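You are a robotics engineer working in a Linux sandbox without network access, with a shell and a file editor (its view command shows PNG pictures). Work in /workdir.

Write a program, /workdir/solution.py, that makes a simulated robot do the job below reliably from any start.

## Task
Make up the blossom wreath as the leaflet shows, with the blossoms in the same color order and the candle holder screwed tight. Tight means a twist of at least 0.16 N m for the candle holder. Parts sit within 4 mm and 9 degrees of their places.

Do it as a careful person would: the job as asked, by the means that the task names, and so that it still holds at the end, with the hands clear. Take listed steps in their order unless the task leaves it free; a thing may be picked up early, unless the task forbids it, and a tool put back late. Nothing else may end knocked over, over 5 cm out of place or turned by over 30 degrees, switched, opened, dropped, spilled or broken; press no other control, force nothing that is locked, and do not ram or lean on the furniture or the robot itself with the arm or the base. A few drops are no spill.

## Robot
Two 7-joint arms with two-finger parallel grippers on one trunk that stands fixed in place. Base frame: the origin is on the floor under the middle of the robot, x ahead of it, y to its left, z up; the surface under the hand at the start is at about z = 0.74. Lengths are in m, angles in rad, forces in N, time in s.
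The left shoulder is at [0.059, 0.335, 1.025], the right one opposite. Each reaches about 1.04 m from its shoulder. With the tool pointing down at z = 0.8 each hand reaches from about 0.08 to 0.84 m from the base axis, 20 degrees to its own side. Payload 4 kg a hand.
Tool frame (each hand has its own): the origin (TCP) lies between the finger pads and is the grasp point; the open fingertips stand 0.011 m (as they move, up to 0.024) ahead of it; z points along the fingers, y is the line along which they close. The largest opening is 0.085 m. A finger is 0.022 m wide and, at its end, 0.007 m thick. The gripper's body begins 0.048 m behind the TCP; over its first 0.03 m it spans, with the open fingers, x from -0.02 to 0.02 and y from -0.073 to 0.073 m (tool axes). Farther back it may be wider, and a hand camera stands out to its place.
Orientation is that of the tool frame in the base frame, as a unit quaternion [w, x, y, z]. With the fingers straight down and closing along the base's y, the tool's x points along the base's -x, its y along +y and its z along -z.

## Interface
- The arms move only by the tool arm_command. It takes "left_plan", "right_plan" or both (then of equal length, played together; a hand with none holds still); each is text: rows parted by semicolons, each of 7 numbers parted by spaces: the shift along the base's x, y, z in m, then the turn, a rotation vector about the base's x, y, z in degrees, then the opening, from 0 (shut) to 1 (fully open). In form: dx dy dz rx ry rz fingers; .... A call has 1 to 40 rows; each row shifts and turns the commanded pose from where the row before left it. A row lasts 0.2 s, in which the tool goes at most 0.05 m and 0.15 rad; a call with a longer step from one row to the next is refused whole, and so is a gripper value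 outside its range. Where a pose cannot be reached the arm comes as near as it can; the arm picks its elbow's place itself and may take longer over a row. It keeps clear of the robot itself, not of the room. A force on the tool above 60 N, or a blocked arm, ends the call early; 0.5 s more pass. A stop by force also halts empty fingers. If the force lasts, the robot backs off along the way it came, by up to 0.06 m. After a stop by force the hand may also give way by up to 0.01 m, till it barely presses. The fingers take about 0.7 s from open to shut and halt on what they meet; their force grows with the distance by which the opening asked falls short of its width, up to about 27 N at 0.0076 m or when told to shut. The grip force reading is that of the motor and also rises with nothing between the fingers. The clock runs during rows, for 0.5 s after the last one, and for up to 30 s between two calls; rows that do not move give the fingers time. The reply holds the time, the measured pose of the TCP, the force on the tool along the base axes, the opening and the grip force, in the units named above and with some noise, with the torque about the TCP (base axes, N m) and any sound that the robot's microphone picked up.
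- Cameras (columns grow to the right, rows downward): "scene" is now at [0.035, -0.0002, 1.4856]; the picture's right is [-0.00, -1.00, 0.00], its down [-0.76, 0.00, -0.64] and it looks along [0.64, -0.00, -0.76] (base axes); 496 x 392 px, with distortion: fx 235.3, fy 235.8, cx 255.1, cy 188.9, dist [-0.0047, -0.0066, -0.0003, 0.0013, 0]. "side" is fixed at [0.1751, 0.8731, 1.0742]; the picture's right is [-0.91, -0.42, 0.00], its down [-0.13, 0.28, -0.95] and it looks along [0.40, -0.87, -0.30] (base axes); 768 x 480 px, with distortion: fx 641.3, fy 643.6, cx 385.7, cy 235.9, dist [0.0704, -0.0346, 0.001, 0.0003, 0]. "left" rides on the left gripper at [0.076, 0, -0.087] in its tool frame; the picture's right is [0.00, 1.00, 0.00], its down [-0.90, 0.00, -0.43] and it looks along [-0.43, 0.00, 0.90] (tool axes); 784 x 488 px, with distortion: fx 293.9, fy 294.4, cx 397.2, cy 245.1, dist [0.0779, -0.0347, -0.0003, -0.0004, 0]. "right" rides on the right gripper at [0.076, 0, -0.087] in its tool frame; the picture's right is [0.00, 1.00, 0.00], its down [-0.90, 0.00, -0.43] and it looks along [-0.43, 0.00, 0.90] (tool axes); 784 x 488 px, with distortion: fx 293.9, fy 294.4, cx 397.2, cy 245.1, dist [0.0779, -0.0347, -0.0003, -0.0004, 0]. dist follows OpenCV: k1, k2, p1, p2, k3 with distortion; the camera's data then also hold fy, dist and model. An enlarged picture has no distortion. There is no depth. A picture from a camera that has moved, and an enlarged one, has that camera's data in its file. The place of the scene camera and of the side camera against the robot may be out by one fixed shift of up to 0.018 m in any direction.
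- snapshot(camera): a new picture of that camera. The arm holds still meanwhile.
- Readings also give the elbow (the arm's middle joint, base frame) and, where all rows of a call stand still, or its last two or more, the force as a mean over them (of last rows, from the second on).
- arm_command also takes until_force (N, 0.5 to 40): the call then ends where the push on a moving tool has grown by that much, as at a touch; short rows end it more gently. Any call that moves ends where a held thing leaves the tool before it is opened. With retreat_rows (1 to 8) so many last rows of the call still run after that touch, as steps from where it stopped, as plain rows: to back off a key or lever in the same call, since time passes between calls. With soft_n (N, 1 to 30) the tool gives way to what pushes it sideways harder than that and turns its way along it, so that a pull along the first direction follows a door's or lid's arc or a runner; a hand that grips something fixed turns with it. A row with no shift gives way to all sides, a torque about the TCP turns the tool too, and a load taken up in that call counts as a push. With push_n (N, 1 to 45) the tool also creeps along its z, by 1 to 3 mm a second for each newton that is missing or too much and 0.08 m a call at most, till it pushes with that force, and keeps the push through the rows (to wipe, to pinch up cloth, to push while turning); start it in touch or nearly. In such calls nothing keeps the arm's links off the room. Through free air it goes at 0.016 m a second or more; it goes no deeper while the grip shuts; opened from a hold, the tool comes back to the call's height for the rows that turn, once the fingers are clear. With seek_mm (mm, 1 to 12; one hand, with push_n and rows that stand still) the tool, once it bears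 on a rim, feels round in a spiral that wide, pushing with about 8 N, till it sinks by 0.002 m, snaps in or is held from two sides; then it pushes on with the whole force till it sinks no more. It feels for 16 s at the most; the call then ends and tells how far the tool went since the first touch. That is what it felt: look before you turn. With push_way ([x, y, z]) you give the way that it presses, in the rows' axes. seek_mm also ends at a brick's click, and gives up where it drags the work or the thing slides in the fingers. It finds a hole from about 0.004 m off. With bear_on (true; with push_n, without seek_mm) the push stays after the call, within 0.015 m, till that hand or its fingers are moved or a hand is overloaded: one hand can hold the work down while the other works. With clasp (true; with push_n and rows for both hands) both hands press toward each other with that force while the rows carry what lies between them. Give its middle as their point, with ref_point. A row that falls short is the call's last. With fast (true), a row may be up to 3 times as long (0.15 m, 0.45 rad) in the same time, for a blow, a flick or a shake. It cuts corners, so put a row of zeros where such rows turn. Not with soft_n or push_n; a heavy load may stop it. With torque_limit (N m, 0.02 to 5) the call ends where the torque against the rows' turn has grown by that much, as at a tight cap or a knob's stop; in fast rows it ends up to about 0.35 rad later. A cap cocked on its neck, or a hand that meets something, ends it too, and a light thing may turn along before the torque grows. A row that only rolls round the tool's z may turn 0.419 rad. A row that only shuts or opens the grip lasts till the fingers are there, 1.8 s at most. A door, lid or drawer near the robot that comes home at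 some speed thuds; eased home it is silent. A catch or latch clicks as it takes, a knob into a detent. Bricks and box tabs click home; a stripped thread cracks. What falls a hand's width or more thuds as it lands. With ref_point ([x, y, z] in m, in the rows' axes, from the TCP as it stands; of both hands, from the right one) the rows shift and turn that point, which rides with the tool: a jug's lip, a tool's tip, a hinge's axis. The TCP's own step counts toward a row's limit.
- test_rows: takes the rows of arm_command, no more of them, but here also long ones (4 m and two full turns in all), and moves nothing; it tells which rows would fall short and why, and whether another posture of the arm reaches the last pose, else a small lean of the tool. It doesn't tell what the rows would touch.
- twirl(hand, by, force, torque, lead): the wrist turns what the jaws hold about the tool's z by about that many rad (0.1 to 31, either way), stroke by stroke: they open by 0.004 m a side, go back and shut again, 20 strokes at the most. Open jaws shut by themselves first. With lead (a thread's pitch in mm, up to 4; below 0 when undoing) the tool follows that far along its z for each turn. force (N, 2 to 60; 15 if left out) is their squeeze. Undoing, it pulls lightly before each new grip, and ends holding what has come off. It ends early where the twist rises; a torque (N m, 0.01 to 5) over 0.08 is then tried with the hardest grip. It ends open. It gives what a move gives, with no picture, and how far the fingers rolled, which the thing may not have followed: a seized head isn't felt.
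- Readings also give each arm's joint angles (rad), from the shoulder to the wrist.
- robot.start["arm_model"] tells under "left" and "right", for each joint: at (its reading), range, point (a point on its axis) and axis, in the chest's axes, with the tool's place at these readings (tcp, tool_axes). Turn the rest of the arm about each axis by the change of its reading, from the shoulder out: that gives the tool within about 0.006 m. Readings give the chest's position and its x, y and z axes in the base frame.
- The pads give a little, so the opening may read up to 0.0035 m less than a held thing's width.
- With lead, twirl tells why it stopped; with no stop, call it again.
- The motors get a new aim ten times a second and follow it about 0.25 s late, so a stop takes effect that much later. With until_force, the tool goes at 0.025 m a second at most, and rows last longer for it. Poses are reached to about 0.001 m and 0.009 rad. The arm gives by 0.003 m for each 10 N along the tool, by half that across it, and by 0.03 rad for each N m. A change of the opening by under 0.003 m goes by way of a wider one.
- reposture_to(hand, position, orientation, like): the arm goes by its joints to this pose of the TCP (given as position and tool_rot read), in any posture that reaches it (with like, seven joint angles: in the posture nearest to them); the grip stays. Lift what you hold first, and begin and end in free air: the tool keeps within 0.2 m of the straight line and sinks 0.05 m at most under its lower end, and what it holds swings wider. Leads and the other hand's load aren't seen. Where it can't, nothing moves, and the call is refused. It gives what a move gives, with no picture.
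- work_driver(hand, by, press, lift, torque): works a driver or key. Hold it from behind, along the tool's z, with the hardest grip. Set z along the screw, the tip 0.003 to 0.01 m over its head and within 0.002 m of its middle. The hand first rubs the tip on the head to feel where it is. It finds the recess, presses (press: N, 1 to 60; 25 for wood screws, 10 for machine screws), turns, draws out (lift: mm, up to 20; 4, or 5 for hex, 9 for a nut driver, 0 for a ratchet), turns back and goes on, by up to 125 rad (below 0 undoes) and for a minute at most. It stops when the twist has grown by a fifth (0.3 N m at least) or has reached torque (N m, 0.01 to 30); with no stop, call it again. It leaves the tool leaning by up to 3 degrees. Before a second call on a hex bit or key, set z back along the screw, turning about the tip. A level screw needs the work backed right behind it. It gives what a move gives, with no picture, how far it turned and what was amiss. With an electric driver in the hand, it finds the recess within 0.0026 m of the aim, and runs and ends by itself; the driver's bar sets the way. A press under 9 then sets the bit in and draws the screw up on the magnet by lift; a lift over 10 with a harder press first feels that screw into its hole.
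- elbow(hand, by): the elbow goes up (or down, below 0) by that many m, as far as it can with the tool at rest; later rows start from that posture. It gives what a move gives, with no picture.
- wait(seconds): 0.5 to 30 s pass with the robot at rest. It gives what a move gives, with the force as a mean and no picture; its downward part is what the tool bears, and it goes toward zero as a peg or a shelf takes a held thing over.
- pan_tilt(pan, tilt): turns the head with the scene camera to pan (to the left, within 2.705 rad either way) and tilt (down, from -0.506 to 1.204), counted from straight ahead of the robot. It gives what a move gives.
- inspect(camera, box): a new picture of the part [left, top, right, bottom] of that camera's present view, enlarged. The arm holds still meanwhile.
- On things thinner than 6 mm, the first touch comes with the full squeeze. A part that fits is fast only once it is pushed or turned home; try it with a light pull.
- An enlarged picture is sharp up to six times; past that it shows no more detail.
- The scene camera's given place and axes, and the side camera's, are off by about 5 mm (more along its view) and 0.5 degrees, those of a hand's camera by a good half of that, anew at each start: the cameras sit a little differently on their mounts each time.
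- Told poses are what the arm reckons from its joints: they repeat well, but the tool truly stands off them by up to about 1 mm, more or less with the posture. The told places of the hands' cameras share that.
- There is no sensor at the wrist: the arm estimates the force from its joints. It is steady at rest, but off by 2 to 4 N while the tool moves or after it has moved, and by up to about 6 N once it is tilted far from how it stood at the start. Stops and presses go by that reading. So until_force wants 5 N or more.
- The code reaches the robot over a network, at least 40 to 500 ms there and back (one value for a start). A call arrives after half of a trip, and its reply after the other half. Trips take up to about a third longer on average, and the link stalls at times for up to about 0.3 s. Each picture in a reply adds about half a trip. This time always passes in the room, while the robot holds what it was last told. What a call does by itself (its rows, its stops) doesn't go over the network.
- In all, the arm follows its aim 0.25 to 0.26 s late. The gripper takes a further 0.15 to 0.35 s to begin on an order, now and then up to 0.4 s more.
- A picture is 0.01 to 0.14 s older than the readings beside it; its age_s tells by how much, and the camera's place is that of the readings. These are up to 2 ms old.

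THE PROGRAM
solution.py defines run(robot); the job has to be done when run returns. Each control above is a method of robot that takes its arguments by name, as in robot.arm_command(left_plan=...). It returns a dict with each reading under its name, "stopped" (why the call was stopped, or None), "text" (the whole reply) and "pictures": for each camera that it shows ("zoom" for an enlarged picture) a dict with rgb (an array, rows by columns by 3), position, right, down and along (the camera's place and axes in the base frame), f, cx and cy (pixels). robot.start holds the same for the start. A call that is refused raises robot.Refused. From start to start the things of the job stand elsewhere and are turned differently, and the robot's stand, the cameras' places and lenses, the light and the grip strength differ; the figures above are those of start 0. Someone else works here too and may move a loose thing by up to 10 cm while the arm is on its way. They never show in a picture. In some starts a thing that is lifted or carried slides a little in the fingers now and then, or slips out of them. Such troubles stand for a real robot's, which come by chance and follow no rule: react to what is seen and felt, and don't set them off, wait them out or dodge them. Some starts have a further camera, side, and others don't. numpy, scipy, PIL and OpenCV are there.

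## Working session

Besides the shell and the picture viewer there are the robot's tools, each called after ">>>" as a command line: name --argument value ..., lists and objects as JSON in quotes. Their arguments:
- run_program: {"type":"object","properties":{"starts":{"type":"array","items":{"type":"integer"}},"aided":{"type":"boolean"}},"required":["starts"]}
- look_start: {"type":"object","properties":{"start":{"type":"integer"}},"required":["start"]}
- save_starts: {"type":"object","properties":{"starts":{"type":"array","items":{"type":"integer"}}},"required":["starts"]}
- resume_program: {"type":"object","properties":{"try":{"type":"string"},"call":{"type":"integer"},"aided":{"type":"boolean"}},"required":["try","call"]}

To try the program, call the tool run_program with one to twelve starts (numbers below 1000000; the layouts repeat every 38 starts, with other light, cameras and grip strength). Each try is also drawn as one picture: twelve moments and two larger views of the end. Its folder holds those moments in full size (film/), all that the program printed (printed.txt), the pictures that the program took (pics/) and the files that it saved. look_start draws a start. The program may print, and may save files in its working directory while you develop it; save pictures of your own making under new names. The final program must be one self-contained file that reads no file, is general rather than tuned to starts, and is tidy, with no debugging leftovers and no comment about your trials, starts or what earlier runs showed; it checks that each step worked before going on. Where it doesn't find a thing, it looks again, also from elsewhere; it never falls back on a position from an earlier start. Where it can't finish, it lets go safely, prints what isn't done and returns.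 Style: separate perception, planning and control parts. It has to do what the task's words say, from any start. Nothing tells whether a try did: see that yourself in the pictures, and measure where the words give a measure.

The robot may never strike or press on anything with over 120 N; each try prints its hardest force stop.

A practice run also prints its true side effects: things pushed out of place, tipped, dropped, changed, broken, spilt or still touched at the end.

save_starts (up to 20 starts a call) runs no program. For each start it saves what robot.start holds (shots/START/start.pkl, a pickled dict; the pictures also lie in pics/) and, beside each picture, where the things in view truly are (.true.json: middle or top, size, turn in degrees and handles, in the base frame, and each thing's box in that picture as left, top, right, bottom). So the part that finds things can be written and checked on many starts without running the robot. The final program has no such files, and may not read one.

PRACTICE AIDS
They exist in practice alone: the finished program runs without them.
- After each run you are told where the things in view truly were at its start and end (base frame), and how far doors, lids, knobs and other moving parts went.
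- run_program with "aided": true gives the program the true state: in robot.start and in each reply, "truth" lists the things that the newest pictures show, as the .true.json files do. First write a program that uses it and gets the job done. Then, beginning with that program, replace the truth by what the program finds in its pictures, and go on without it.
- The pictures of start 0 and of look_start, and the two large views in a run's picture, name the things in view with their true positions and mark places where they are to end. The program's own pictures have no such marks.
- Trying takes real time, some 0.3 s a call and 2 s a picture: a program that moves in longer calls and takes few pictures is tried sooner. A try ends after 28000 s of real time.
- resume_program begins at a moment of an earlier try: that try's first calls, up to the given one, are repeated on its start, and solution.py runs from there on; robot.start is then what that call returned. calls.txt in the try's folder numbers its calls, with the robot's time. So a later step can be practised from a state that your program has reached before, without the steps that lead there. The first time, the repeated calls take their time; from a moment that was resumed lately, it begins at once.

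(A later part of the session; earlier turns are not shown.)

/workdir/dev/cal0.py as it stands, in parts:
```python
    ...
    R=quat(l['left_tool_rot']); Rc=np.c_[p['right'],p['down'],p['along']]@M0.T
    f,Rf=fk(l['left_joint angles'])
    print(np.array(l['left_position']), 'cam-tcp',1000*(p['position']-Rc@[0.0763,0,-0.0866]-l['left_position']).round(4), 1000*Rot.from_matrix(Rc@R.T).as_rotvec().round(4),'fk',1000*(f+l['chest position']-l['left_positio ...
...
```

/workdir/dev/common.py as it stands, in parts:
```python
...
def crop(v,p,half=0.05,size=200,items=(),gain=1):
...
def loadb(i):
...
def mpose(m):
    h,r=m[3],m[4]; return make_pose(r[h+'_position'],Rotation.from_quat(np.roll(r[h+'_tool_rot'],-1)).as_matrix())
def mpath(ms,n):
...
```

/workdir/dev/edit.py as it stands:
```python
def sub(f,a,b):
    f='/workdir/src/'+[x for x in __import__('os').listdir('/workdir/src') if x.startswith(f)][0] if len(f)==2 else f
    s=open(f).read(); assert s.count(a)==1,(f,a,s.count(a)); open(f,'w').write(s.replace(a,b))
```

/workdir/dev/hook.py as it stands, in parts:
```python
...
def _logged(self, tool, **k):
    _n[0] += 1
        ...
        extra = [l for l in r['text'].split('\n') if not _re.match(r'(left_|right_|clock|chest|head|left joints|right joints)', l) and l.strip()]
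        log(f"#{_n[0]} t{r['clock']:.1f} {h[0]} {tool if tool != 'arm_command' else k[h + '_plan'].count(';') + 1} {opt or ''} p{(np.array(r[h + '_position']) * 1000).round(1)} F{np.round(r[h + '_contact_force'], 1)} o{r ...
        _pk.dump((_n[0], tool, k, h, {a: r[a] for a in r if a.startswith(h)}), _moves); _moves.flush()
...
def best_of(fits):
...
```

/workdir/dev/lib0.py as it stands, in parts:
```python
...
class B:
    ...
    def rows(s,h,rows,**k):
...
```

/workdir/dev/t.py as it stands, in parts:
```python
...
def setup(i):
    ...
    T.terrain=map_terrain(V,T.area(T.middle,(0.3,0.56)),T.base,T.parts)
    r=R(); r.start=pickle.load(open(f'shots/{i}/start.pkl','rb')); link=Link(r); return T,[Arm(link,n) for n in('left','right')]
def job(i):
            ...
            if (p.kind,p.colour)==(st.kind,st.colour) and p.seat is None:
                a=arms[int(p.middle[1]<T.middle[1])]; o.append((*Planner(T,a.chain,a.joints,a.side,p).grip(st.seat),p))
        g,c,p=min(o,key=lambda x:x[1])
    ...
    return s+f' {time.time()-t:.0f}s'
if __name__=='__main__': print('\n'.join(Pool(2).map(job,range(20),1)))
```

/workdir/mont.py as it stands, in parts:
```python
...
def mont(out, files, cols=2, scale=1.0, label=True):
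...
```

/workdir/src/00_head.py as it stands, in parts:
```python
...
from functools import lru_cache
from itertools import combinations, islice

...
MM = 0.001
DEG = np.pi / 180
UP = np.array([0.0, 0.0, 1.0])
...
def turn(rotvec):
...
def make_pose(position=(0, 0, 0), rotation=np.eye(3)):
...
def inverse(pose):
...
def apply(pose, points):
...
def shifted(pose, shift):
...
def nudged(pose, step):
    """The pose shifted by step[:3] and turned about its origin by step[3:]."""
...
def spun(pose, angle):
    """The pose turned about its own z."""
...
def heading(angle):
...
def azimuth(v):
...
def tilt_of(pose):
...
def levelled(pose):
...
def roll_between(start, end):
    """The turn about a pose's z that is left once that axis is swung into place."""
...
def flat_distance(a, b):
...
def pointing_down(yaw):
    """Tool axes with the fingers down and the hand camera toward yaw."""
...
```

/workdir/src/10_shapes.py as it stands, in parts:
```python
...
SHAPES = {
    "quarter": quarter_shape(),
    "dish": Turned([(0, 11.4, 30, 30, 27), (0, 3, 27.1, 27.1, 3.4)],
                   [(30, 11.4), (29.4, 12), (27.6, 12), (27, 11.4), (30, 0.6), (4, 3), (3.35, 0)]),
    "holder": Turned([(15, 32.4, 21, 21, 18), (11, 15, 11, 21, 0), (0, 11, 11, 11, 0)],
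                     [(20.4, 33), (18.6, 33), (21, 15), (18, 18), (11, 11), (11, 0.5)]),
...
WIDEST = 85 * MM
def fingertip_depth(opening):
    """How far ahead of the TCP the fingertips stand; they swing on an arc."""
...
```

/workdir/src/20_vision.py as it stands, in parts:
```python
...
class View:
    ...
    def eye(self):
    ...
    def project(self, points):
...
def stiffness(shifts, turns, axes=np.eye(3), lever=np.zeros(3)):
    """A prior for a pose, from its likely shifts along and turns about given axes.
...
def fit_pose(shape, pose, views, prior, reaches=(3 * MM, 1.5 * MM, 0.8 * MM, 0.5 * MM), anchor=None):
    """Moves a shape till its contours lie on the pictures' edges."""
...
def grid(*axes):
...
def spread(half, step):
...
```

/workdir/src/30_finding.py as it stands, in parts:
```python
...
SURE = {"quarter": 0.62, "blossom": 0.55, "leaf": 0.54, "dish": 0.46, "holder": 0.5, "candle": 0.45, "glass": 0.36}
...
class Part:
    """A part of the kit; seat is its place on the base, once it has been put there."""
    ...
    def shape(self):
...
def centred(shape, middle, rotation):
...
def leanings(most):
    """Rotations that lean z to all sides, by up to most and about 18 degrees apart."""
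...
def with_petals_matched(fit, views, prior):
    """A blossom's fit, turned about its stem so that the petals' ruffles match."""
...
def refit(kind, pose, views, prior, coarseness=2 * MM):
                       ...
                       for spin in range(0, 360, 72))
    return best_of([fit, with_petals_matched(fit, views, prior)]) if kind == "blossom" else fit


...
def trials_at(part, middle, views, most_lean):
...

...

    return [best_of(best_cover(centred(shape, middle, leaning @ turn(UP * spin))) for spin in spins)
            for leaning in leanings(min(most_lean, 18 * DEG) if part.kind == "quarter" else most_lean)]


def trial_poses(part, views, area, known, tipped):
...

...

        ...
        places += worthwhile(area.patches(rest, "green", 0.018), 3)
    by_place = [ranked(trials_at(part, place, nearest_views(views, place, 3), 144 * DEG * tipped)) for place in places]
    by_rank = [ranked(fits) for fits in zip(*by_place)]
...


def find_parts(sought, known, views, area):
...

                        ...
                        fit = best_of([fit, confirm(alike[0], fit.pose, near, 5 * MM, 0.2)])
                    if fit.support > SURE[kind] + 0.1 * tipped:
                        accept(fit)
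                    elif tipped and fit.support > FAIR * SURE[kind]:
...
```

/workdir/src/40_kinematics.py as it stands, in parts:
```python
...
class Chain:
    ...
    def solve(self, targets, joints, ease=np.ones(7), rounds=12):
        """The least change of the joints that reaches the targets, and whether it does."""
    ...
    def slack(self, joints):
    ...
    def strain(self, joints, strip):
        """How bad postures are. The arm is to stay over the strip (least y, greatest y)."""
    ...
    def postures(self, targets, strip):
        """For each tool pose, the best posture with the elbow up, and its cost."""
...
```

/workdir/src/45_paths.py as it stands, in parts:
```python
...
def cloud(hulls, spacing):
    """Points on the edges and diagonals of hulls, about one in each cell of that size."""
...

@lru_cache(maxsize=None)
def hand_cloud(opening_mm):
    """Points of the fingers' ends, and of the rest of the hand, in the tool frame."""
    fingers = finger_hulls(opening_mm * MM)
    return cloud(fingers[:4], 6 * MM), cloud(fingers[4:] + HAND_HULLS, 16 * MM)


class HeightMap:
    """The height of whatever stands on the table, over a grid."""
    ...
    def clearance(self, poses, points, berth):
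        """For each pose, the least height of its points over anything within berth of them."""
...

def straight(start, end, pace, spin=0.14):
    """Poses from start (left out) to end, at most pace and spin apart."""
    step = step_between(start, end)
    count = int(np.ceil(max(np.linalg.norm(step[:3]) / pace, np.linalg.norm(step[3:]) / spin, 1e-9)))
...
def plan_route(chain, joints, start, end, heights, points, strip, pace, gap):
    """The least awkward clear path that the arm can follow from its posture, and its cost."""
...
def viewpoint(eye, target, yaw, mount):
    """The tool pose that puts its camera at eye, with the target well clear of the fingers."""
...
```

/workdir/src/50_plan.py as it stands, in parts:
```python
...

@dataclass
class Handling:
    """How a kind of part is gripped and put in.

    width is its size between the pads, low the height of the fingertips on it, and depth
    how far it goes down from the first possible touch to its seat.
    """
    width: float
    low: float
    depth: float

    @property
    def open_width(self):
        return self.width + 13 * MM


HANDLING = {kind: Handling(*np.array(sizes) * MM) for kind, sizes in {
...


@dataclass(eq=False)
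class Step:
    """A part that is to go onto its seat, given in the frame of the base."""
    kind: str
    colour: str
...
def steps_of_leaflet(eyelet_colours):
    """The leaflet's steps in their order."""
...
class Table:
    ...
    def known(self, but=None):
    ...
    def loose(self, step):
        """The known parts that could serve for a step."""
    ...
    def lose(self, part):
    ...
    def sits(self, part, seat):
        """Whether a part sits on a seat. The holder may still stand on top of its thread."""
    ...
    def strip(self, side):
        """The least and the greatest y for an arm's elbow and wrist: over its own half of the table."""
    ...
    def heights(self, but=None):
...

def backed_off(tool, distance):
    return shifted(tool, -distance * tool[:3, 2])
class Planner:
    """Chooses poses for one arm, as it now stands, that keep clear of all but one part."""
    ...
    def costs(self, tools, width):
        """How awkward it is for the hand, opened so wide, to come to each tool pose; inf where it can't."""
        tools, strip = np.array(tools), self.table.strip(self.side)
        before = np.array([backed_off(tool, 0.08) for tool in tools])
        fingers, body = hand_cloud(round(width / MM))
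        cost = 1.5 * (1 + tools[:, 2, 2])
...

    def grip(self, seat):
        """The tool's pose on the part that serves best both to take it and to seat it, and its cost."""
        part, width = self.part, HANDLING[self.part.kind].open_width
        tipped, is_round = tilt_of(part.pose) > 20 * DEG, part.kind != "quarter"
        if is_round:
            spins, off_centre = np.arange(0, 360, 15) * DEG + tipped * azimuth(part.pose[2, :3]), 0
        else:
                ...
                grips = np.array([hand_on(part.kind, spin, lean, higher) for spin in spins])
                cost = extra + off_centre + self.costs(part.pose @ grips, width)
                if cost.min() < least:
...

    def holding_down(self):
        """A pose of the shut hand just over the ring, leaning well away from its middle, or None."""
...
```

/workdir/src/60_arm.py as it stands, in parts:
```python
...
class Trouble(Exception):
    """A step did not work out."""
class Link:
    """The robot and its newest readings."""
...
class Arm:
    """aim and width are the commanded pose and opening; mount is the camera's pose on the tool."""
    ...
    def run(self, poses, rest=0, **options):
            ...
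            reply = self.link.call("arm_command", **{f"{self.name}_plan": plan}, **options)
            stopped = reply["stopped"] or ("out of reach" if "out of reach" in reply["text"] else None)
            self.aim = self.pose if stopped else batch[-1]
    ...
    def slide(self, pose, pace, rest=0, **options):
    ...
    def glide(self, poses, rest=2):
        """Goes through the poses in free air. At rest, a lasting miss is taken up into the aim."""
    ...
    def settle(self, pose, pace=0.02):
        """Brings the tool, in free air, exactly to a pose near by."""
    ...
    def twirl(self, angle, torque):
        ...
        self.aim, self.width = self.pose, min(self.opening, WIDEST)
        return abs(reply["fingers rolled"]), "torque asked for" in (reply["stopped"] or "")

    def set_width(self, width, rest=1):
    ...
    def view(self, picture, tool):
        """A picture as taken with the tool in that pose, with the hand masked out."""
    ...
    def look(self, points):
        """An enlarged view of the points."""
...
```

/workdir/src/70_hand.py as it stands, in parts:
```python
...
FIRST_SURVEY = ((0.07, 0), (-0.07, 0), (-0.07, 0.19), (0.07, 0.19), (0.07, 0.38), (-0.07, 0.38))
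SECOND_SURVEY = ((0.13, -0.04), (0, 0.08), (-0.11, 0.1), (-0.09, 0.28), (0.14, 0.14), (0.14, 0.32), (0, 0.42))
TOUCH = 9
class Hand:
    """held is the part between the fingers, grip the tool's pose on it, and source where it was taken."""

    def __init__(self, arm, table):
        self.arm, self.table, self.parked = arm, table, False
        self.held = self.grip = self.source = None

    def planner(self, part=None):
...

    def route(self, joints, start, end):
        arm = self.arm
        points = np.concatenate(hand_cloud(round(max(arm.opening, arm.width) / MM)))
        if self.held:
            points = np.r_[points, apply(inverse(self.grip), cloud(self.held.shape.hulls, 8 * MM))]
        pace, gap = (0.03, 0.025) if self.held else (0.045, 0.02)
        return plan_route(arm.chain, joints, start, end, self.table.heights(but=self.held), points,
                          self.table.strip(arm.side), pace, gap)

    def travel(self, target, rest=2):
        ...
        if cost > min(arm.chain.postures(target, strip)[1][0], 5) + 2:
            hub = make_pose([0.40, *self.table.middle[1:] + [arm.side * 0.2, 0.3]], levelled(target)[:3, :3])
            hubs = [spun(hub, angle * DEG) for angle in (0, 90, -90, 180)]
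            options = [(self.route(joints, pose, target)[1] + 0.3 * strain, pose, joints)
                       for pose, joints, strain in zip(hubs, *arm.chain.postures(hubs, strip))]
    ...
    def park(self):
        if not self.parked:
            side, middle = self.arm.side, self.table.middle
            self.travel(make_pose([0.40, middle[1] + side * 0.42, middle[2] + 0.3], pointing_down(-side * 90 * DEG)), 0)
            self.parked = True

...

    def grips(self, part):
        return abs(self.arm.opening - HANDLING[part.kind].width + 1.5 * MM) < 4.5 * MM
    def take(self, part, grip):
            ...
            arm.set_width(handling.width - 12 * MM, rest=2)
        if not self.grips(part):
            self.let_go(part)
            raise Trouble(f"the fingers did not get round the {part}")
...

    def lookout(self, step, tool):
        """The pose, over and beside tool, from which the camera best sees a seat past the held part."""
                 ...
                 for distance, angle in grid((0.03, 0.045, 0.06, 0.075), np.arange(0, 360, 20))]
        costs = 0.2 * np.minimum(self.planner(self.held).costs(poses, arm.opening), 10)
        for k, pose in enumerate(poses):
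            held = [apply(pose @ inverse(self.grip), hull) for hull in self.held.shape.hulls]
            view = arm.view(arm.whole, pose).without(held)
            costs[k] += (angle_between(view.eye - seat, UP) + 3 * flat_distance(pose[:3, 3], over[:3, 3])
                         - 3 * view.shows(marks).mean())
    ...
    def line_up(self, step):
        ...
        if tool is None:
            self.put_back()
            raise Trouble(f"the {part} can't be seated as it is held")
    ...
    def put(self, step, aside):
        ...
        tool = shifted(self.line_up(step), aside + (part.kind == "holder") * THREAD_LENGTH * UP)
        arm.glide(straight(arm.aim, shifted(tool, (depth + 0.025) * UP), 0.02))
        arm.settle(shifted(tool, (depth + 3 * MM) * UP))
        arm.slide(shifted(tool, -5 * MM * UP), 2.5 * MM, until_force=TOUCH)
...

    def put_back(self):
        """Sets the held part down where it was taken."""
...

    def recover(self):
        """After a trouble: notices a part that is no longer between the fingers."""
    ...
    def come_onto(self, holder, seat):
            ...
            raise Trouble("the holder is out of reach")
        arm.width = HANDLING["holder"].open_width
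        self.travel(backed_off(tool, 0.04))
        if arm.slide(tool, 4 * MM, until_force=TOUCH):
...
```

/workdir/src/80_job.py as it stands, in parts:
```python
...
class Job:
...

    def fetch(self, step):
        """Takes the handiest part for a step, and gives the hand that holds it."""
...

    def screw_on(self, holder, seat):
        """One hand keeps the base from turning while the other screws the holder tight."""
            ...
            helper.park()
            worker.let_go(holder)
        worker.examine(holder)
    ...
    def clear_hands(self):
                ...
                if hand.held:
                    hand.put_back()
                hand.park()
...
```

```bash
cd /workdir && cat > /tmp/e.py <<'E'
exec(open('dev/edit.py').read())
sub('70','''            hub = make_pose([0.40, *self.table.middle[1:] + [arm.side * 0.2, 0.3]], levelled(target)[:3, :3])
            hubs = [spun(hub, angle * DEG) for angle in (0, 90, -90, 180)]
''','''            hubs = [spun(self.aloft(0.2), angle * DEG) for angle in range(0, 360, 60)]
''')
sub('70','''            side, middle = self.arm.side, self.table.middle
            self.travel(make_pose([0.40, middle[1] + side * 0.42, middle[2] + 0.3], pointing_down(-side * 90 * DEG)), 0)
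''','''            self.travel(self.aloft(0.42), rest=0)
''')
sub('70','''    def route(self, joints, start, end):
        arm = self.arm
        points = np.concatenate(hand_cloud(round(max(arm.opening, arm.width) / MM)))
        if self.held:
            points = np.r_[points, apply(inverse(self.grip), cloud(self.held.shape.hulls, 8 * MM))]
        pace, gap = (0.03, 0.025) if self.held else (0.045, 0.02)
        return plan_route(arm.chain, joints, start, end, self.table.heights(but=self.held), points,
                          self.table.strip(arm.side), pace, gap)
''','''    def aloft(self, outward):
        """A pose high over the table, that far to this hand's side of the base."""
        side, middle = self.arm.side, self.table.middle
        return make_pose([0.40, middle[1] + side * outward, middle[2] + 0.3], pointing_down(-side * 90 * DEG))

    def bulk(self):
        """Points of the hand and of what it holds, in the tool frame."""
        load = [apply(inverse(self.grip), shape_cloud(self.held.kind))] if self.held else []
        return np.concatenate([*hand_cloud(round(max(self.arm.opening, self.arm.width) / MM)), *load])

    def route(self, joints, start, end):
        pace, gap = (0.03, 0.025) if self.held else (0.045, 0.02)
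        return plan_route(self.arm.chain, joints, start, end, self.table.heights(but=self.held), self.bulk(),
                          self.table.strip(self.arm.side), pace, gap)
''')
sub('45','''class HeightMap:''','''@lru_cache(maxsize=None)
def shape_cloud(kind):
    return cloud(SHAPES[kind].hulls, 8 * MM)


class HeightMap:''')
sub('70','''        costs = 0.2 * np.minimum(self.planner(self.held).costs(poses, arm.opening), 10)
        for k, pose in enumerate(poses):
''','''        planner, bulk = self.planner(self.held), self.bulk()
        for pose in poses:
            way = np.linspace(over, pose, 5)
            pose[2, 3] += max(0, 0.015 - planner.heights.clearance(way, bulk, 12 * MM).min())
        costs = 0.2 * np.minimum(planner.costs(poses, arm.opening), 10)
        for k, pose in enumerate(poses):
''')
sub('70','''3 * flat_distance(pose[:3, 3], over[:3, 3])''','''4 * np.linalg.norm(pose - over)''')
sub('70','''        arm.glide(straight(arm.aim, shifted(tool, (depth + 0.025) * UP), 0.02))
''','''        over = shifted(tool, (arm.aim - tool)[2, 3] * UP)
        arm.glide(straight(arm.aim, over, 0.025) + straight(over, shifted(tool, (depth + 0.02) * UP), 0.015))
''')
# flips
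sub('30','''    return best_of([fit, with_petals_matched(fit, views, prior)]) if kind == "blossom" else fit
''','''    if kind == "candle" and tilt_of(fit.pose) > 45 * DEG:
        end_for_end = fit.pose @ make_pose(shape.bands[1, 1] * UP, turn([np.pi, 0, 0]))
        return best_of(fit_pose(shape, end, views, stiffness(2 * MM, 0.05)) for end in (fit.pose, end_for_end))
    return best_of([fit, with_petals_matched(fit, views, prior)]) if kind == "blossom" else fit
''')
sub('30','''            for leaning in leanings(min(most_lean, 18 * DEG) if part.kind == "quarter" else most_lean)]''','''            for leaning in leanings(min(most_lean, {"quarter": 18 * DEG, "dish": 36 * DEG}.get(part.kind, np.pi)))]''')
sub('30','''144 * DEG * tipped''','''np.pi * tipped''')
sub('30','''                    if fit.support > SURE[kind] + 0.1 * tipped:
''','''                    if fit.support > SURE[kind] + 0.2 * tipped:
''')
E
python /tmp/e.py
cat > dev/fake.py <<'E'
exec(open('/workdir/dev/t.py').read().split("def job")[0])
import io,contextlib
REST={'blossom':(51,152),'leaf':(37,52,145),'candle':(0,90),'glass':(0,90),'holder':(0,90,35),'dish':(0,),'quarter':(0,)}
class Fake:
    class Refused(Exception): pass
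    def __init__(s,i,T,arms):
        s.start=pickle.load(open(f'shots/{i}/start.pkl','rb')); s.T=T; s.ch={a.name:a.chain for a in arms}; s.j={a.name:a.joints for a in arms}; s.p={a.name:a.pose for a in arms}; s.w={a.name:0.085 for a in arms}
        s.held={'left':None,'right':None}; s.notes=[]; s.rows=0; s.nre=0; s.worst=0
    def reply(s,stopped=None,text=''):
        r=dict(s.start,stopped=stopped,text=text)
        for h in s.p: r.update({h+'_position':s.p[h][:3,3],h+'_tool_rot':np.roll(Rotation.from_matrix(s.p[h][:3,:3]).as_quat(),1),h+'_joint angles':s.j[h],h+'_opening':s.w[h]})
        return r
    def grasp(s,h,w):
        if s.held[h] and w>s.w[h]:
            p=s.held[h][0]; s.held[h]=None
            if flat_distance(p.pose[:3,3],s.T.base[:3,3])>0.13: s.notes.append(f'[set {p.kind} {tilt_of(p.pose)/DEG:.0f}]')
        if s.held[h]: return
        if w<s.w[h]:
            for p in s.T.known():
                q=apply(inverse(s.p[h])@p.pose,fine(p.kind)); tip=fingertip_depth(w+0.012); q=q[(abs(q[:,0])<0.0115)&(q[:,2]<tip)&(q[:,2]>tip-0.037)&(abs(q[:,1])<s.w[h]/2)]
                if len(q)>1 and np.ptp(q[:,1])>w: s.held[h]=(p,inverse(s.p[h])@p.pose); w=np.ptp(q[:,1])-0.001; break
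        s.w[h]=w
    def arm_command(s,left_plan=None,right_plan=None,until_force=None,**k):
        h='left' if left_plan else 'right'; rows=np.array([r.split() for r in (left_plan or right_plan).split(';')],float); s.rows+=len(rows)
        if np.linalg.norm(rows[:,:3],axis=1).max()>0.05 or np.linalg.norm(rows[:,3:6],axis=1).max()*DEG>0.15: raise s.Refused('long row')
        if np.any(rows[0,:6]): 
            if not s.held[h]: s.w[h]=rows[0,6]*WIDEST
        else: s.grasp(h,rows[0,6]*WIDEST)
        held=s.held[h]; slow=np.linalg.norm(rows[:,:3],axis=1).max()<0.021 and np.abs(rows[:,3:6]).max()<4
        near=min(s.T.known(),key=lambda p:np.linalg.norm(apply(p.pose,fine(p.kind))-s.p[h][:3,3]-0.02*s.p[h][:3,2],axis=1).min())
        H=s.T.heights(but=held[0] if held else near if slow else None); hand=np.concatenate(hand_cloud(round(s.w[h]/MM)))
        for r in rows:
            for _ in range(2):
                p=nudged(s.p[h],r[:6]*[1,1,1,DEG,DEG,DEG]/2); j,ok=s.ch[h].solve(p,s.j[h],rounds=5)
                if not ok[0] or s.ch[h].slack(j).min()<0: return s.reply(text='out of reach')
                if held:
                    pose=p@held[1]
                    if until_force:
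                        seat=[x for x in s.seats if x.kind==held[0].kind and flat_distance((s.T.base@x.seat)[:3,3],pose[:3,3])<0.003]
                        if (pose[2,3]<(s.T.base@seat[0].seat)[2,3] if seat else H.clearance(pose,fine(held[0].kind),0)[0]<-0.001): return s.reply('force')
                    elif not slow and H.clearance(pose,shape_cloud(held[0].kind),0)[0]<0.003: s.notes.append(f'HIT-held {held[0]} {pose[:3,3].round(2)}')
                    held[0].pose=pose
                if H.clearance(p,hand,0)[0]<0:
                    if s.w[h]==0 and until_force: return s.reply('force')
                    if s.w[h]>0: s.notes.append(f'HIT-hand {near} {p[:3,3].round(2)}')
                s.p[h],s.j[h]=p,j[0]; s.worst=max(s.worst,s.ch[h].strain(j,s.T.strip(1 if h=='left' else -1))[0])
        return s.reply()
    def reposture_to(s,hand,position,orientation,like):
        s.nre+=1; s.p[hand]=make_pose(position,Rotation.from_quat(np.roll(orientation,-1)).as_matrix()); s.j[hand]=s.ch[hand].solve(s.p[hand],like)[0][0]; return s.reply()
    def twirl(s,hand,by,**k): return dict(s.reply('torque asked for'),**{'fingers rolled':19 if by>3 else 0.1})
@lru_cache(maxsize=None)
def fine(kind): return cloud(SHAPES[kind].hulls,2*MM)
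def scatter(T,rng,n,kinds):
    out=[]
    for p in rng.choice([p for p in T.parts if p.kind in kinds],n,replace=False):
        H=T.heights(but=p)
        for _ in range(200):
            R=turn(UP*rng.uniform(0,7))@turn([rng.choice(REST[p.kind])*DEG,0,0])@turn(UP*rng.uniform(0,7)); c=p.middle+(T.base[:3,3]-p.middle)*rng.uniform(0,1)*rng.integers(2)+rng.uniform(-0.08,0.08,3); pose=centred(p.shape,c,R)
            pose[2,3]-=H.clearance(pose,fine(p.kind),0)[0]; low=apply(pose,fine(p.kind))[:,2].min(); r=flat_distance(c,T.base[:3,3])
            if low<T.middle[2]+0.001 and r>0.135 and flat_distance(apply(pose,fine(p.kind)),T.base[:3,3]).min()>0.137: p.pose=pose; out.append(p); break
    return out
def trial(a):
    global sight_lying,sight_held,sight_fixed,find_parts
    i,seed,n,kinds=a; T,arms=setup(i); moved=scatter(T,np.random.default_rng(seed*100+i),n,kinds); F=Fake(i,T,arms); t=time.time()
    J=Job.__new__(Job); J.link=Link(F); J.table=K=copy(T); K.parts=[copy(p) for p in T.parts]; K.lost={}; true=dict(zip(K.parts,T.parts)); J.hands=[Hand(Arm(J.link,n),K) for n in('left','right')]
    J.steps=F.seats=steps_of_leaflet(['purple','green','yellow','pink','green','white']*2)
    sight_lying=lambda p,v:true[p].pose; sight_held=lambda p,t,v:true[p].pose; sight_fixed=lambda s,p,v,n:T.base
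    def find_parts(sought,*_):
        for p in sought: p.pose=true[p].pose
        return []
    Arm.look=lambda s,pts:s.view(s.whole,s.pose)
    out=io.StringIO(); fail=''
    with contextlib.redirect_stdout(out):
        try:
            if not n:
                for h in J.hands: J.alone(h).survey(FIRST_SURVEY); h.survey(SECOND_SURVEY)
            for st in J.steps:
                ok=[p for p in K.loose(st) if true[p] not in moved]
                if n and ok: ok[0].seat=st.seat; ok[0].pose=true[ok[0]].pose=T.base@st.seat
                else: J.do(st)
        except Trouble as e: fail=f'FAIL {e} '+' '.join(f'{tilt_of(p.pose)/DEG:.0f}/{azimuth(p.pose[:3,2])/DEG:.0f}@{(p.middle-T.base[:3,3])[:2].round(3)}' for p in T.parts if str(p)==str(st) and not any(T.sits(p,x.seat) for x in J.steps))
        J.clear_hands()
    return f'{i},{seed}: rows {F.rows} repost {F.nre} strain {F.worst:.1f} {time.time()-t:.0f}s {fail} '+' | '.join(list(dict.fromkeys(l.split(': ')[-1] for l in out.getvalue().splitlines()))+list(dict.fromkeys(F.notes))[:5])
if __name__=='__main__':
    for r in Pool(2).imap(trial,eval(sys.argv[1])): print(r,flush=True)
E
timeout 570 python dev/fake.py "[(i,0,0,('leaf',)) for i in range(20)]"
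```

```text
multiprocessing.pool.RemoteTraceback: 
"""
Traceback (most recent call last):
  File "/workdir/dev/fake.py", line 76, in trial
    for h in J.hands: J.alone(h).survey(FIRST_SURVEY); h.survey(SECOND_SURVEY)
                                                       ~~~~~~~~^^^^^^^^^^^^^^^
  File "/workdir/src/70_hand.py", line 99, in survey
    views.append(self.view_from(below + 0.31 * UP, target, -side * 90 * DEG, ends))
                 ~~~~~~~~~~~~~~^^^^^^^^^^^^^^^^^^^^^^^^^^^^^^^^^^^^^^^^^^^^^^^^^^^
  File "/workdir/src/70_hand.py", line 69, in view_from
    self.travel(viewpoint(eye, target, yaw, self.arm.mount))
    ~~~~~~~~~~~^^^^^^^^^^^^^^^^^^^^^^^^^^^^^^^^^^^^^^^^^^^^^
  File "/workdir/src/70_hand.py", line 55, in travel
    raise Trouble(f"the {arm.name} hand can't get there")
Trouble: the right hand can't get there

During handling of the above exception, another exception occurred:

Traceback (most recent call last):
  File "/workdir/dev/fake.py", line 81, in trial
    except Trouble as e: fail=f'FAIL {e} '+' '.join(f'{tilt_of(p.pose)/DEG:.0f}/{azimuth(p.pose[:3,2])/DEG:.0f}@{(p.middle-T.base[:3,3])[:2].round(3)}' for p in T.parts if str(p)==str(st) and not any(T.sits(p,x.seat) for x in J.steps))
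                                           ~~~~~~~~^^^^^^^^^^^^^^^^^^^^^^^^^^^^^^^^^^^^^^^^^^^^^^^^^^^^^^^^^^^^^^^^^^^^^^^^^^^^^^^^^^^^^^^^^^^^^^^^^^^^^^^^^^^^^^^^^^^^^^^^^^^^^^^^^^^^^^^^^^^^^^^^^^^^^^^^^^^^^^^^^^^^^^^^^^^^^^^^^^^^^^^^
  File "/workdir/dev/fake.py", line 81, in <genexpr>
    except Trouble as e: fail=f'FAIL {e} '+' '.join(f'{tilt_of(p.pose)/DEG:.0f}/{azimuth(p.pose[:3,2])/DEG:.0f}@{(p.middle-T.base[:3,3])[:2].round(3)}' for p in T.parts if str(p)==str(st) and not any(T.sits(p,x.seat) for x in J.steps))
                                                                                                                                                                                        ^^
NameError: cannot access free variable 'st' where it is not associated with a value in enclosing scope. Did you mean: 'set'?
"""

The above exception was the direct cause of the following exception:

Traceback (most recent call last):
  File "/workdir/dev/fake.py", line 85, in <module>
    for r in Pool(2).imap(trial,eval(sys.argv[1])): print(r,flush=True)
             ~~~~~~~~~~~~^^^^^^^^^^^^^^^^^^^^^^^^^
NameError: cannot access free variable 'st' where it is not associated with a value in enclosing scope
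```

```bash
cd /workdir && cat > /tmp/e.py <<'E'
exec(open('dev/edit.py').read())
sub('70','''        self.travel(viewpoint(eye, target, yaw, self.arm.mount))
        return self.arm.look(points)
''','''        """A view of the points from eye, or from as near to it as the arm gets with ease."""
        arm = self.arm
        poses = [viewpoint(place, target, yaw, arm.mount) for place in np.linspace(eye, self.aloft(0.2)[:3, 3], 12)]
        strain = arm.chain.postures(poses, self.table.strip(arm.side))[1]
        self.travel(poses[np.argmin(np.maximum(strain, 3) + np.arange(12))])
        return arm.look(points)
''')
sub('dev/fake.py',"out=io.StringIO(); fail=''","out=io.StringIO(); fail=st=''")
E
python /tmp/e.py; timeout 570 python dev/fake.py "[(i,0,0,('leaf',)) for i in range(20)]"
```

```text
0,0: rows 1883 repost 1 strain 0.4 82s  
1,0: rows 1879 repost 0 strain 1.8 87s  
2,0: rows 1881 repost 0 strain 1.0 66s  
3,0: rows 1812 repost 0 strain 1.3 71s  
4,0: rows 1843 repost 0 strain 0.7 58s  
5,0: rows 1917 repost 1 strain 1.5 63s  
6,0: rows 1939 repost 0 strain 2.2 67s  
7,0: rows 1807 repost 0 strain 0.7 74s  
8,0: rows 1943 repost 0 strain 0.6 75s  HIT-hand brass dish [0.6  0.04 0.88]
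9,0: rows 1800 repost 0 strain 0.7 75s  
10,0: rows 1847 repost 0 strain 1.0 61s  
11,0: rows 1840 repost 1 strain 1.2 88s  
12,0: rows 1850 repost 0 strain 1.9 59s  
13,0: rows 1689 repost 2 strain 1.2 84s FAIL the purple blossom could not be put in its place 52/9@[ 0.177 -0.382] the purple blossom can't be gripped as it lies
14,0: rows 1884 repost 0 strain 1.1 72s  
```

```bash
cd /workdir && cat > /tmp/a.py <<'E'
exec(open('dev/t.py').read().split("def job")[0])
T,arms=setup(13); d=loadb(13); p=[p for p in T.parts if p.colour=='purple' and tilt_of(p.pose)>0.5][0]
ims=[]
for v in near(d['right_survey'],p.middle,3):
    im=v.rgb.copy()
    for h in T.terrain:
        if h[0,2]>0.8: cv2.polylines(im,[v.project(h*[1,1,0]+[0,0,0.74]).astype(np.int32)],True,(0,0,255),1)
    v=copy(v); v.rgb=im; ims.append(crop(v,p.middle,0.12,420,[(p.shape,p.pose)],1.3)); print(v.eye,p.middle)
mont('v/a.png',ims,3)
E
python /tmp/a.py; python -c "
import json,glob
for f in glob.glob('/workdir/shots/13/pics/*right.true.json'): print([ (t['name']) for t in json.load(open(f))])" 2>&1 | cut -c1-400
```

```text
[ 0.4858 -0.3291  1.0722] [ 0.5923 -0.3328  0.7603]
[ 0.4856 -0.1392  1.0711] [ 0.5923 -0.3328  0.7603]
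[ 0.3459 -0.3288  1.0716] [ 0.5923 -0.3328  0.7603]
Traceback (most recent call last):
  File "<string>", line 3, in <module>
    for f in glob.glob('/workdir/shots/13/pics/*right.true.json'): print([ (t['name']) for t in json.load(open(f))])
                                                                            ~^^^^^^^^
TypeError: string indices must be integers, not 'str'
```

View /workdir/v/a.png

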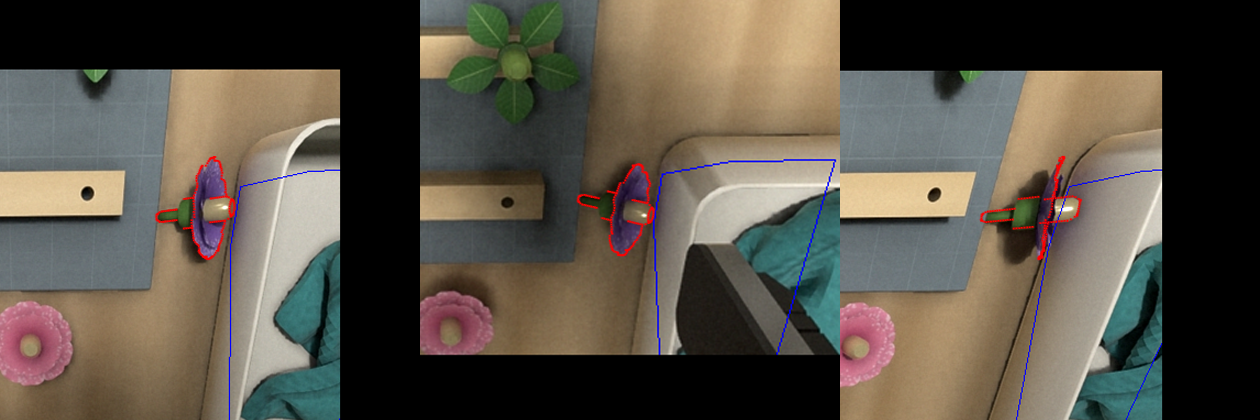

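```bash
cd /workdir && cat > /tmp/e.py <<'E'
exec(open('dev/edit.py').read())
s=open('src/50_plan.py').read(); a=s.index('@dataclass\nclass Handling'); b=s.index('@dataclass(eq=False)\nclass Step')
s=s[:a]+'''@dataclass
class Handling:
    """How a kind of part is gripped and put in.

    width is its size between the pads, low the height of the fingertips on it, and depth
    how far it goes down from the first possible touch to its seat.
    """
    width: float
    low: float
    depth: float


HANDLING = {kind: Handling(*np.array(sizes) * MM) for kind, sizes in {
    "quarter": (43.5, 4.0, 17.4), "dish": (60.2, 3.0, 13.0), "holder": (42.2, 16.0, 7.5), "leaf": (13.7, 24.5, 16.0),
    "blossom": (12.4, 35.5, 16.0), "candle": (34.0, 26.0, 15.4), "glass": (52.4, 77.0, 98.0)}.items()}
# How much wider than a part the fingers open.
PLAY = 13 * MM
# Where a part can be pinched just to move it (the height on its axis and the width there, in mm),
# and the tilts in degrees at which it can be let go.
GIRTHS = {"blossom": ((39, 12.4), (31.8, 52), (6, 5.8)), "leaf": ((31, 13.7), (6, 5.8)), "holder": ((24, 42.2),),
          "candle": ((16, 34), (42, 34)), "glass": ((30, 52.4), (85, 52.4))}
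RESTS = {"blossom": (52, 68), "leaf": (45, 58), "holder": (0, 90), "candle": (0, 90), "glass": (0, 90)}


'''+s[b:]
s=s.replace('HANDLING[self.part.kind].open_width','HANDLING[self.part.kind].width + PLAY')
open('src/50_plan.py','w').write(s)
sub('50','''def backed_off(''','''def pinches(part, height, width):
    """Tool poses that close level across a part's axis at that height, clear of the rest of the part."""
    tip, tools = fingertip_depth(width), []
    for side, lean, aside, deep in grid((0, np.pi), spread(60 * DEG, 12 * DEG), spread(8, 8), (4, 9)):
        rotation = pointing_down(azimuth(part.pose[:3, 2]) + side) @ turn([0, lean, 0])
        tool = make_pose(apply(part.pose, height * UP) - rotation @ [aside * MM, 0, tip - deep * MM], rotation)
        x, y, z = apply(inverse(tool) @ part.pose, shape_cloud(part.kind, 3)).T
        if not np.any((abs(x) < 13.5 * MM) & (abs(y) > width / 2 + 1.5 * MM) & (z < tip + 2 * MM)):
            tools.append(tool)
    return np.reshape(tools, (-1, 4, 4))


def backed_off(''')
sub('45','''def shape_cloud(kind):
    return cloud(SHAPES[kind].hulls, 8 * MM)''','''def shape_cloud(kind, spacing_mm=8):
    return cloud(SHAPES[kind].hulls, spacing_mm * MM)''')
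sub('45','''

def straight(''','''
    def free_spots(self, level):
        """The middles of bare patches at that height, the roomiest first."""
        room = cv2.distanceTransform(np.uint8(abs(self._grown[0] - level) < MM), cv2.DIST_L2, 5) * self.CELL
        while room.max() > 0.03:
            cell = cv2.minMaxLoc(room)[3]
            cv2.circle(room, cell, int(0.07 / self.CELL), 0, -1)
            yield np.r_[self.CORNER + self.CELL * np.array(cell), level]


def straight(''')
sub('50','''    def holding_down(self):''','''    def laying_anew(self, seat):
        """How to move the part so that it can then be gripped for its seat, or None.

        Gives the tool's pose on the part, the width between the pads, and the tool's pose at the end.
        """
        part, table, options = self.part, self.table, []
        spots = sorted(self.heights.free_spots(table.middle[2]), key=lambda spot: flat_distance(spot, part.middle))
        level = heading(azimuth(part.pose[:3, 2]) + 90 * DEG)
        for height, width in np.reshape(GIRTHS.get(part.kind, ()), (-1, 2)) * MM:
            tools = pinches(part, height, width)
            taking = self.costs(tools, width + PLAY)
            grips, taking = inverse(part.pose) @ tools[taking < 8], taking[taking < 8]
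            fingers = hand_cloud(round((width + PLAY) / MM))[0]
            for spot, tilt, yaw in product(spots[:5] if len(grips) else (), RESTS[part.kind], range(0, 360, 45)):
                rotation = turn(UP * yaw * DEG) @ turn(level * (tilt * DEG - tilt_of(part.pose))) @ part.pose[:3, :3]
                rest = centred(part.shape, spot, rotation)
                rest[2, 3] -= self.heights.clearance(rest, shape_cloud(part.kind, 3), 0)[0]
                ends = rest @ grips
                falls = np.maximum(0, 2 * MM - self.heights.clearance(ends, fingers, 3 * MM))
                ends[:, 2, 3] += falls
                cost = taking + self.costs(ends, width + PLAY) + (falls / 0.012) ** 2 + tilt / 45
                options.append((cost.min(), rest, (grips[cost.argmin()], width, ends[cost.argmin()])))
        for cost, rest, move in sorted(options, key=lambda option: option[0])[:20]:
            if cost < 12 and Planner(table, self.chain, self.joints, self.side, part).grip(seat, rest)[1] < 5:
                return move
        return None

    def holding_down(self):''')
sub('50','''            if cost < 12 and Planner(table, self.chain, self.joints, self.side, part).grip(seat, rest)[1] < 5:''','''            if cost < 12 and self.grip(rest, seat)[1] < 5:''')
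sub('50','''    def grip(self, seat):
        """The tool's pose on the part that serves best both to take it and to seat it, and its cost."""''','''    def grip(self, pose, seat):
        """The tool's pose on the part that serves best both to take it from a pose and to seat it, and its cost."""''')
sub('50','tipped, is_round = tilt_of(part.pose) >','tipped, is_round = tilt_of(pose) >')
sub('50','tipped * azimuth(part.pose[2, :3])','tipped * azimuth(pose[2, :3])')
sub('50','self.costs(part.pose @ grips, width)','self.costs(pose @ grips, width)')
sub('50','''        tools, strip = np.array(tools), self.table.strip(self.side)
        before = np.array([backed_off(tool, 0.08) for tool in tools])
''','''        tools, strip = np.array(tools), self.table.strip(self.side)
        before = tools @ make_pose(-0.08 * UP)
''')
sub('00','combinations, islice','combinations, islice, product')
s=open('src/70_hand.py').read(); a=s.index('    def grips(self'); b=s.index('    def lookout')
s=s[:a]+'''    def grips(self):
        """Whether something of the part's width is between the pads."""
        return abs(self.arm.opening - self.girth + 1.5 * MM) < min(4.5 * MM, self.girth / 2)

    def take(self, part, grip, girth):
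        arm, expected = self.arm, part.pose
        self.girth, arm.width = girth, girth + PLAY
        self.travel(backed_off(expected @ grip, 0.075))
        self.examine(part)
        if part.kind != "quarter":
            grip = spun(np.eye(4), roll_between(part.pose, expected)) @ grip
        tool = part.pose @ grip
        if flat_distance(part.pose[:3, 3], expected[:3, 3]) > 8 * MM:
            raise Trouble(f"the {part} has moved")
        arm.settle(backed_off(tool, 0.05 if part.kind in ("candle", "glass") else 0.03))
        arm.slide(tool, 4 * MM, until_force=TOUCH)
        short = (tool - arm.aim)[:3, 3] @ tool[:3, 2]
        if short < 2.5 * MM:
            arm.set_width(girth - 12 * MM, rest=2)
        if not self.grips():
            self.let_go()
            raise Trouble(f"the fingers did not get round the {part}")
        self.held, self.grip, self.source = part, backed_off(grip, short), arm.aim
        way = part.pose[:3, 2] if tilt_of(part.pose) < 20 * DEG else UP
        arm.glide(straight(arm.aim, shifted(arm.aim, 0.022 * way), 6 * MM), rest=0)

    def let_go(self):
        self.arm.set_width(self.girth + PLAY, rest=2)
        self.held = None
        self.arm.slide(backed_off(self.arm.aim, 0.075), 0.015, rest=2)

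    def set_down(self, tool):
        """Sets the held part down on the table, with the tool about in that pose."""
        self.travel(shifted(tool, 0.035 * UP))
        self.arm.slide(shifted(tool, -2 * MM * UP), 2.5 * MM, until_force=6)
        self.held.pose = self.arm.pose @ inverse(self.grip)
        self.table.lose(self.held)
        self.let_go()

'''+s[b:]
a=s.index('    def put_back'); b=s.index('    def recover'); s=s[:a]+s[b:]
s=s.replace('self.grips(part)','self.grips()').replace('self.let_go(part)','self.let_go()').replace('self.put_back()','self.set_down(self.source)')
s=s.replace('''        arm.width = HANDLING["holder"].open_width
''','''        self.girth = HANDLING["holder"].width
        arm.width = self.girth + PLAY
''').replace('''    """held is the part between the fingers, grip the tool's pose on it, and source where it was taken."""''','''    """held is the part between the fingers, girth its width there and grip the tool's pose on it.

    source is the tool's pose when it was taken.
    """''').replace('self.held = self.grip = self.source = None','self.held = self.girth = self.grip = self.source = None')
open('src/70_hand.py','w').write(s)
s=open('src/80_job.py').read(); a=s.index('    def fetch'); b=s.index('    def screw_on')
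s=s[:a]+'''    def handiest(self, step):
        """The best part for a step, with a hand and a grip for it; the grip is None if there is none."""
        table = self.table
        if not table.loose(step):
            self.search_table()
        if not table.loose(step):
            raise Trouble(f"no {step} is to be seen")
        options = [(part, hand, *hand.planner(part).grip(part.pose, step.seat))
                   for part in table.loose(step) for hand in self.hands
                   if hand.arm.side * (part.middle - table.middle)[1] > -0.1]
        return min(options, key=lambda option: option[3] + 0.5 * (option[1] is not self.hand_for(option[0].middle)))[:3]

    def fetch(self, step):
        """Takes a part for a step, and gives the hand that holds it."""
        for round_ in range(3):
            part, hand, grip = self.handiest(step)
            if grip is not None:
                self.alone(hand).take(part, grip, HANDLING[part.kind].width)
                return hand
            move = hand.planner(part).laying_anew(step.seat) if round_ else None
            if move is None:
                self.table.lose(part)
            else:
                self.alone(hand).take(part, *move[:2])
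                hand.set_down(move[2])
            self.search_lost()
        raise Trouble(f"the {step} can't be gripped as it lies")

'''+s[b:]
s=s.replace('let_go(holder)','let_go()').replace('hand.put_back()','hand.set_down(hand.source)')
open('src/80_job.py','w').write(s)
sub('dev/t.py','.grip(st.seat)','.grip(p.pose,st.seat)')
E
python /tmp/e.py; timeout 570 python dev/fake.py "[(13,0,0,('leaf',))]+[(i,1,4,('leaf','blossom')) for i in range(12)]"
```

```text
13,0: rows 1927 repost 0 strain 1.2 81s  [set blossom 52]
0,1: rows 734 repost 5 strain 1.6 66s  [set blossom 68] | HIT-hand yellow blossom [ 0.45 -0.1   0.77]
1,1: rows 460 repost 1 strain 0.1 14s  [set blossom 68]
2,1: rows 828 repost 1 strain 2.4 40s FAIL the purple blossom could not be put in its place 152/-109@[ 0.18  -0.353] the purple blossom can't be gripped as it lies | HIT-hand pink blossom [ 0.52 -0.25  0.79] | [set blossom 68]
3,1: rows 468 repost 0 strain 0.6 12s  [set blossom 68] | HIT-hand pink blossom [ 0.36 -0.16  0.8 ]
4,1: rows 516 repost 0 strain 1.0 12s  [set blossom 68]
5,1: rows 898 repost 4 strain 32.4 53s FAIL the pink blossom could not be put in its place 152/-119@[-0.225 -0.115] the pink blossom can't be gripped as it lies | [set blossom 68] | HIT-hand white blossom [ 0.31 -0.17  0.77]
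6,1: rows 554 repost 0 strain 0.1 32s FAIL the green leaf could not be put in its place 145/-12@[ 0.157 -0.248] the green leaf can't be gripped as it lies
7,1: rows 471 repost 1 strain 2.0 32s FAIL the green leaf could not be put in its place 145/-1@[ 0.169 -0.218] the green leaf can't be gripped as it lies
8,1: rows 579 repost 1 strain 1.4 30s FAIL the green leaf could not be put in its place 145/-166@[-0.118 -0.141] the green leaf can't be gripped as it lies
9,1: rows 493 repost 1 strain 0.8 17s  [set blossom 68]
10,1: rows 668 repost 1 strain 3.3 38s FAIL the green leaf could not be put in its place 145/16@[ 0.174 -0.357] the green leaf can't be gripped as it lies | [set leaf 58]
11,1: rows 504 repost 1 strain 1.7 17s  HIT-hand yellow blossom [ 0.52 -0.18  0.79] | [set blossom 68]
```

```bash
cd /workdir && cat > /tmp/e.py <<'E'
exec(open('dev/edit.py').read())
sub('dev/fake.py',"s.notes.append(f'HIT-hand {near} {p[:3,3].round(2)}')","k=np.argmin([H.clearance(p,x[None],0)[0] for x in hand]); s.notes.append(f'HIT-hand {near} held={bool(held)} slow={slow} w{s.w[h]*1000:.0f} n{len(rows)} pt{(hand[k]*1000).round()} z{apply(p,hand[k])[2]:.3f} c{H.clearance(p,hand,0)[0]:.3f}')")
sub('50','''    def laying_anew(self, seat):
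        """How to move the part so that it can then be gripped for its seat, or None.

        Gives the tool's pose on the part, the width between the pads, and the tool's pose at the end.
        """
        part, table, options = self.part, self.table, []
''','''    def laying_anew(self, pose, seat, moves=2):
        """The first of so many moves after which the part can be gripped for its seat, or None.

        Gives the tool's pose on the part, the width between the pads, and the tool's pose at the end.
        """
        part, table, options = Part(self.part.kind, self.part.colour, pose), self.table, []
''')
sub('50','''        for cost, rest, move in sorted(options, key=lambda option: option[0])[:20]:
            if cost < 12 and self.grip(rest, seat)[1] < 5:
                return move
        return None
''','''        options = sorted((option for option in options if option[0] < 14), key=lambda option: option[0])[:16]
        for _, rest, move in options:
            if self.grip(rest, seat)[1] < 5:
                return move
        for _, rest, move in options[:8] if moves > 1 else ():
            if self.laying_anew(rest, seat, moves - 1):
                return move
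        return None
''')
sub('50','''RESTS = {"blossom": (52, 68), "leaf": (45, 58), "holder": (0, 90), "candle": (0, 90), "glass": (0, 90)}''','''RESTS = {"blossom": (52, 68, 150), "leaf": (45, 62, 140), "holder": (0, 90), "candle": (0, 90), "glass": (0, 90)}''')
sub('80','laying_anew(step.seat)','laying_anew(part.pose, step.seat)')
sub('80','for round_ in range(3):','for round_ in range(4):')
E
python /tmp/e.py; timeout 570 python dev/fake.py "[(i,1,4,('leaf','blossom')) for i in (0,2,3,5,6,7,8,10,11)]+[(i,2,3,('holder','candle','glass')) for i in range(8)]" | cut -c1-420
```

```text
(no output)
```

```bash
cd /workdir && pkill -f fake.py; (timeout 400 python dev/fake.py "[(i,1,4,('leaf','blossom')) for i in (3,11,6,8,7,10)]" > /tmp/f.txt 2>&1); cut -c1-420 /tmp/f.txt
```

```text
(no output)
```

```bash
cd /workdir && pkill -f fake.py; grep -n "HIT-hand" dev/fake.py | cut -c1-200; cat > /tmp/a.py <<'E'
import faulthandler; faulthandler.dump_traceback_later(40,exit=True)
exec(open('dev/fake.py').read().split("if __name__")[0])
print(trial((3,1,4,('leaf','blossom'))))
E
python /tmp/a.py 2>&1 | tail -20; ps aux --sort=-%cpu | head -5 | cut -c1-200
```

```text
45:                    if s.w[h]>0: k=np.argmin([H.clearance(p,x[None],0)[0] for x in hand]); s.notes.append(f'HIT-hand {near} held={bool(held)} slow={slow} w{s.w[h]*1000:.0f} n{len(rows)} pt{(hand[k]
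Timeout (0:00:40)!
Thread 0x00007f058f6a8780 (most recent call first):
  <invalid frame>
USER       PID %CPU %MEM    VSZ   RSS TTY      STAT START   TIME COMMAND
root      4004  0.3  0.0      0     0 ?        I    14:13   0:50 [kdamond.0]
root         1  0.3  0.3  65636 13488 ?        S<Ll 11:06   1:20 /process_api --firecracker-init --addr 0.0.0.0:2024 --max-ws-buffer-size 32768 --block-local-connections --log-vsock-port 5002 --contro
root       444  0.0  0.0   5556  1112 ?        Sl   11:06   0:07 line_io_tools/binary_backend --uid 1000 --gid 1000 --startup-timeout 60 --env {"AWS_CA_BUNDLE": "/etc/ssl/certs/ca-certificates.crt", "
```

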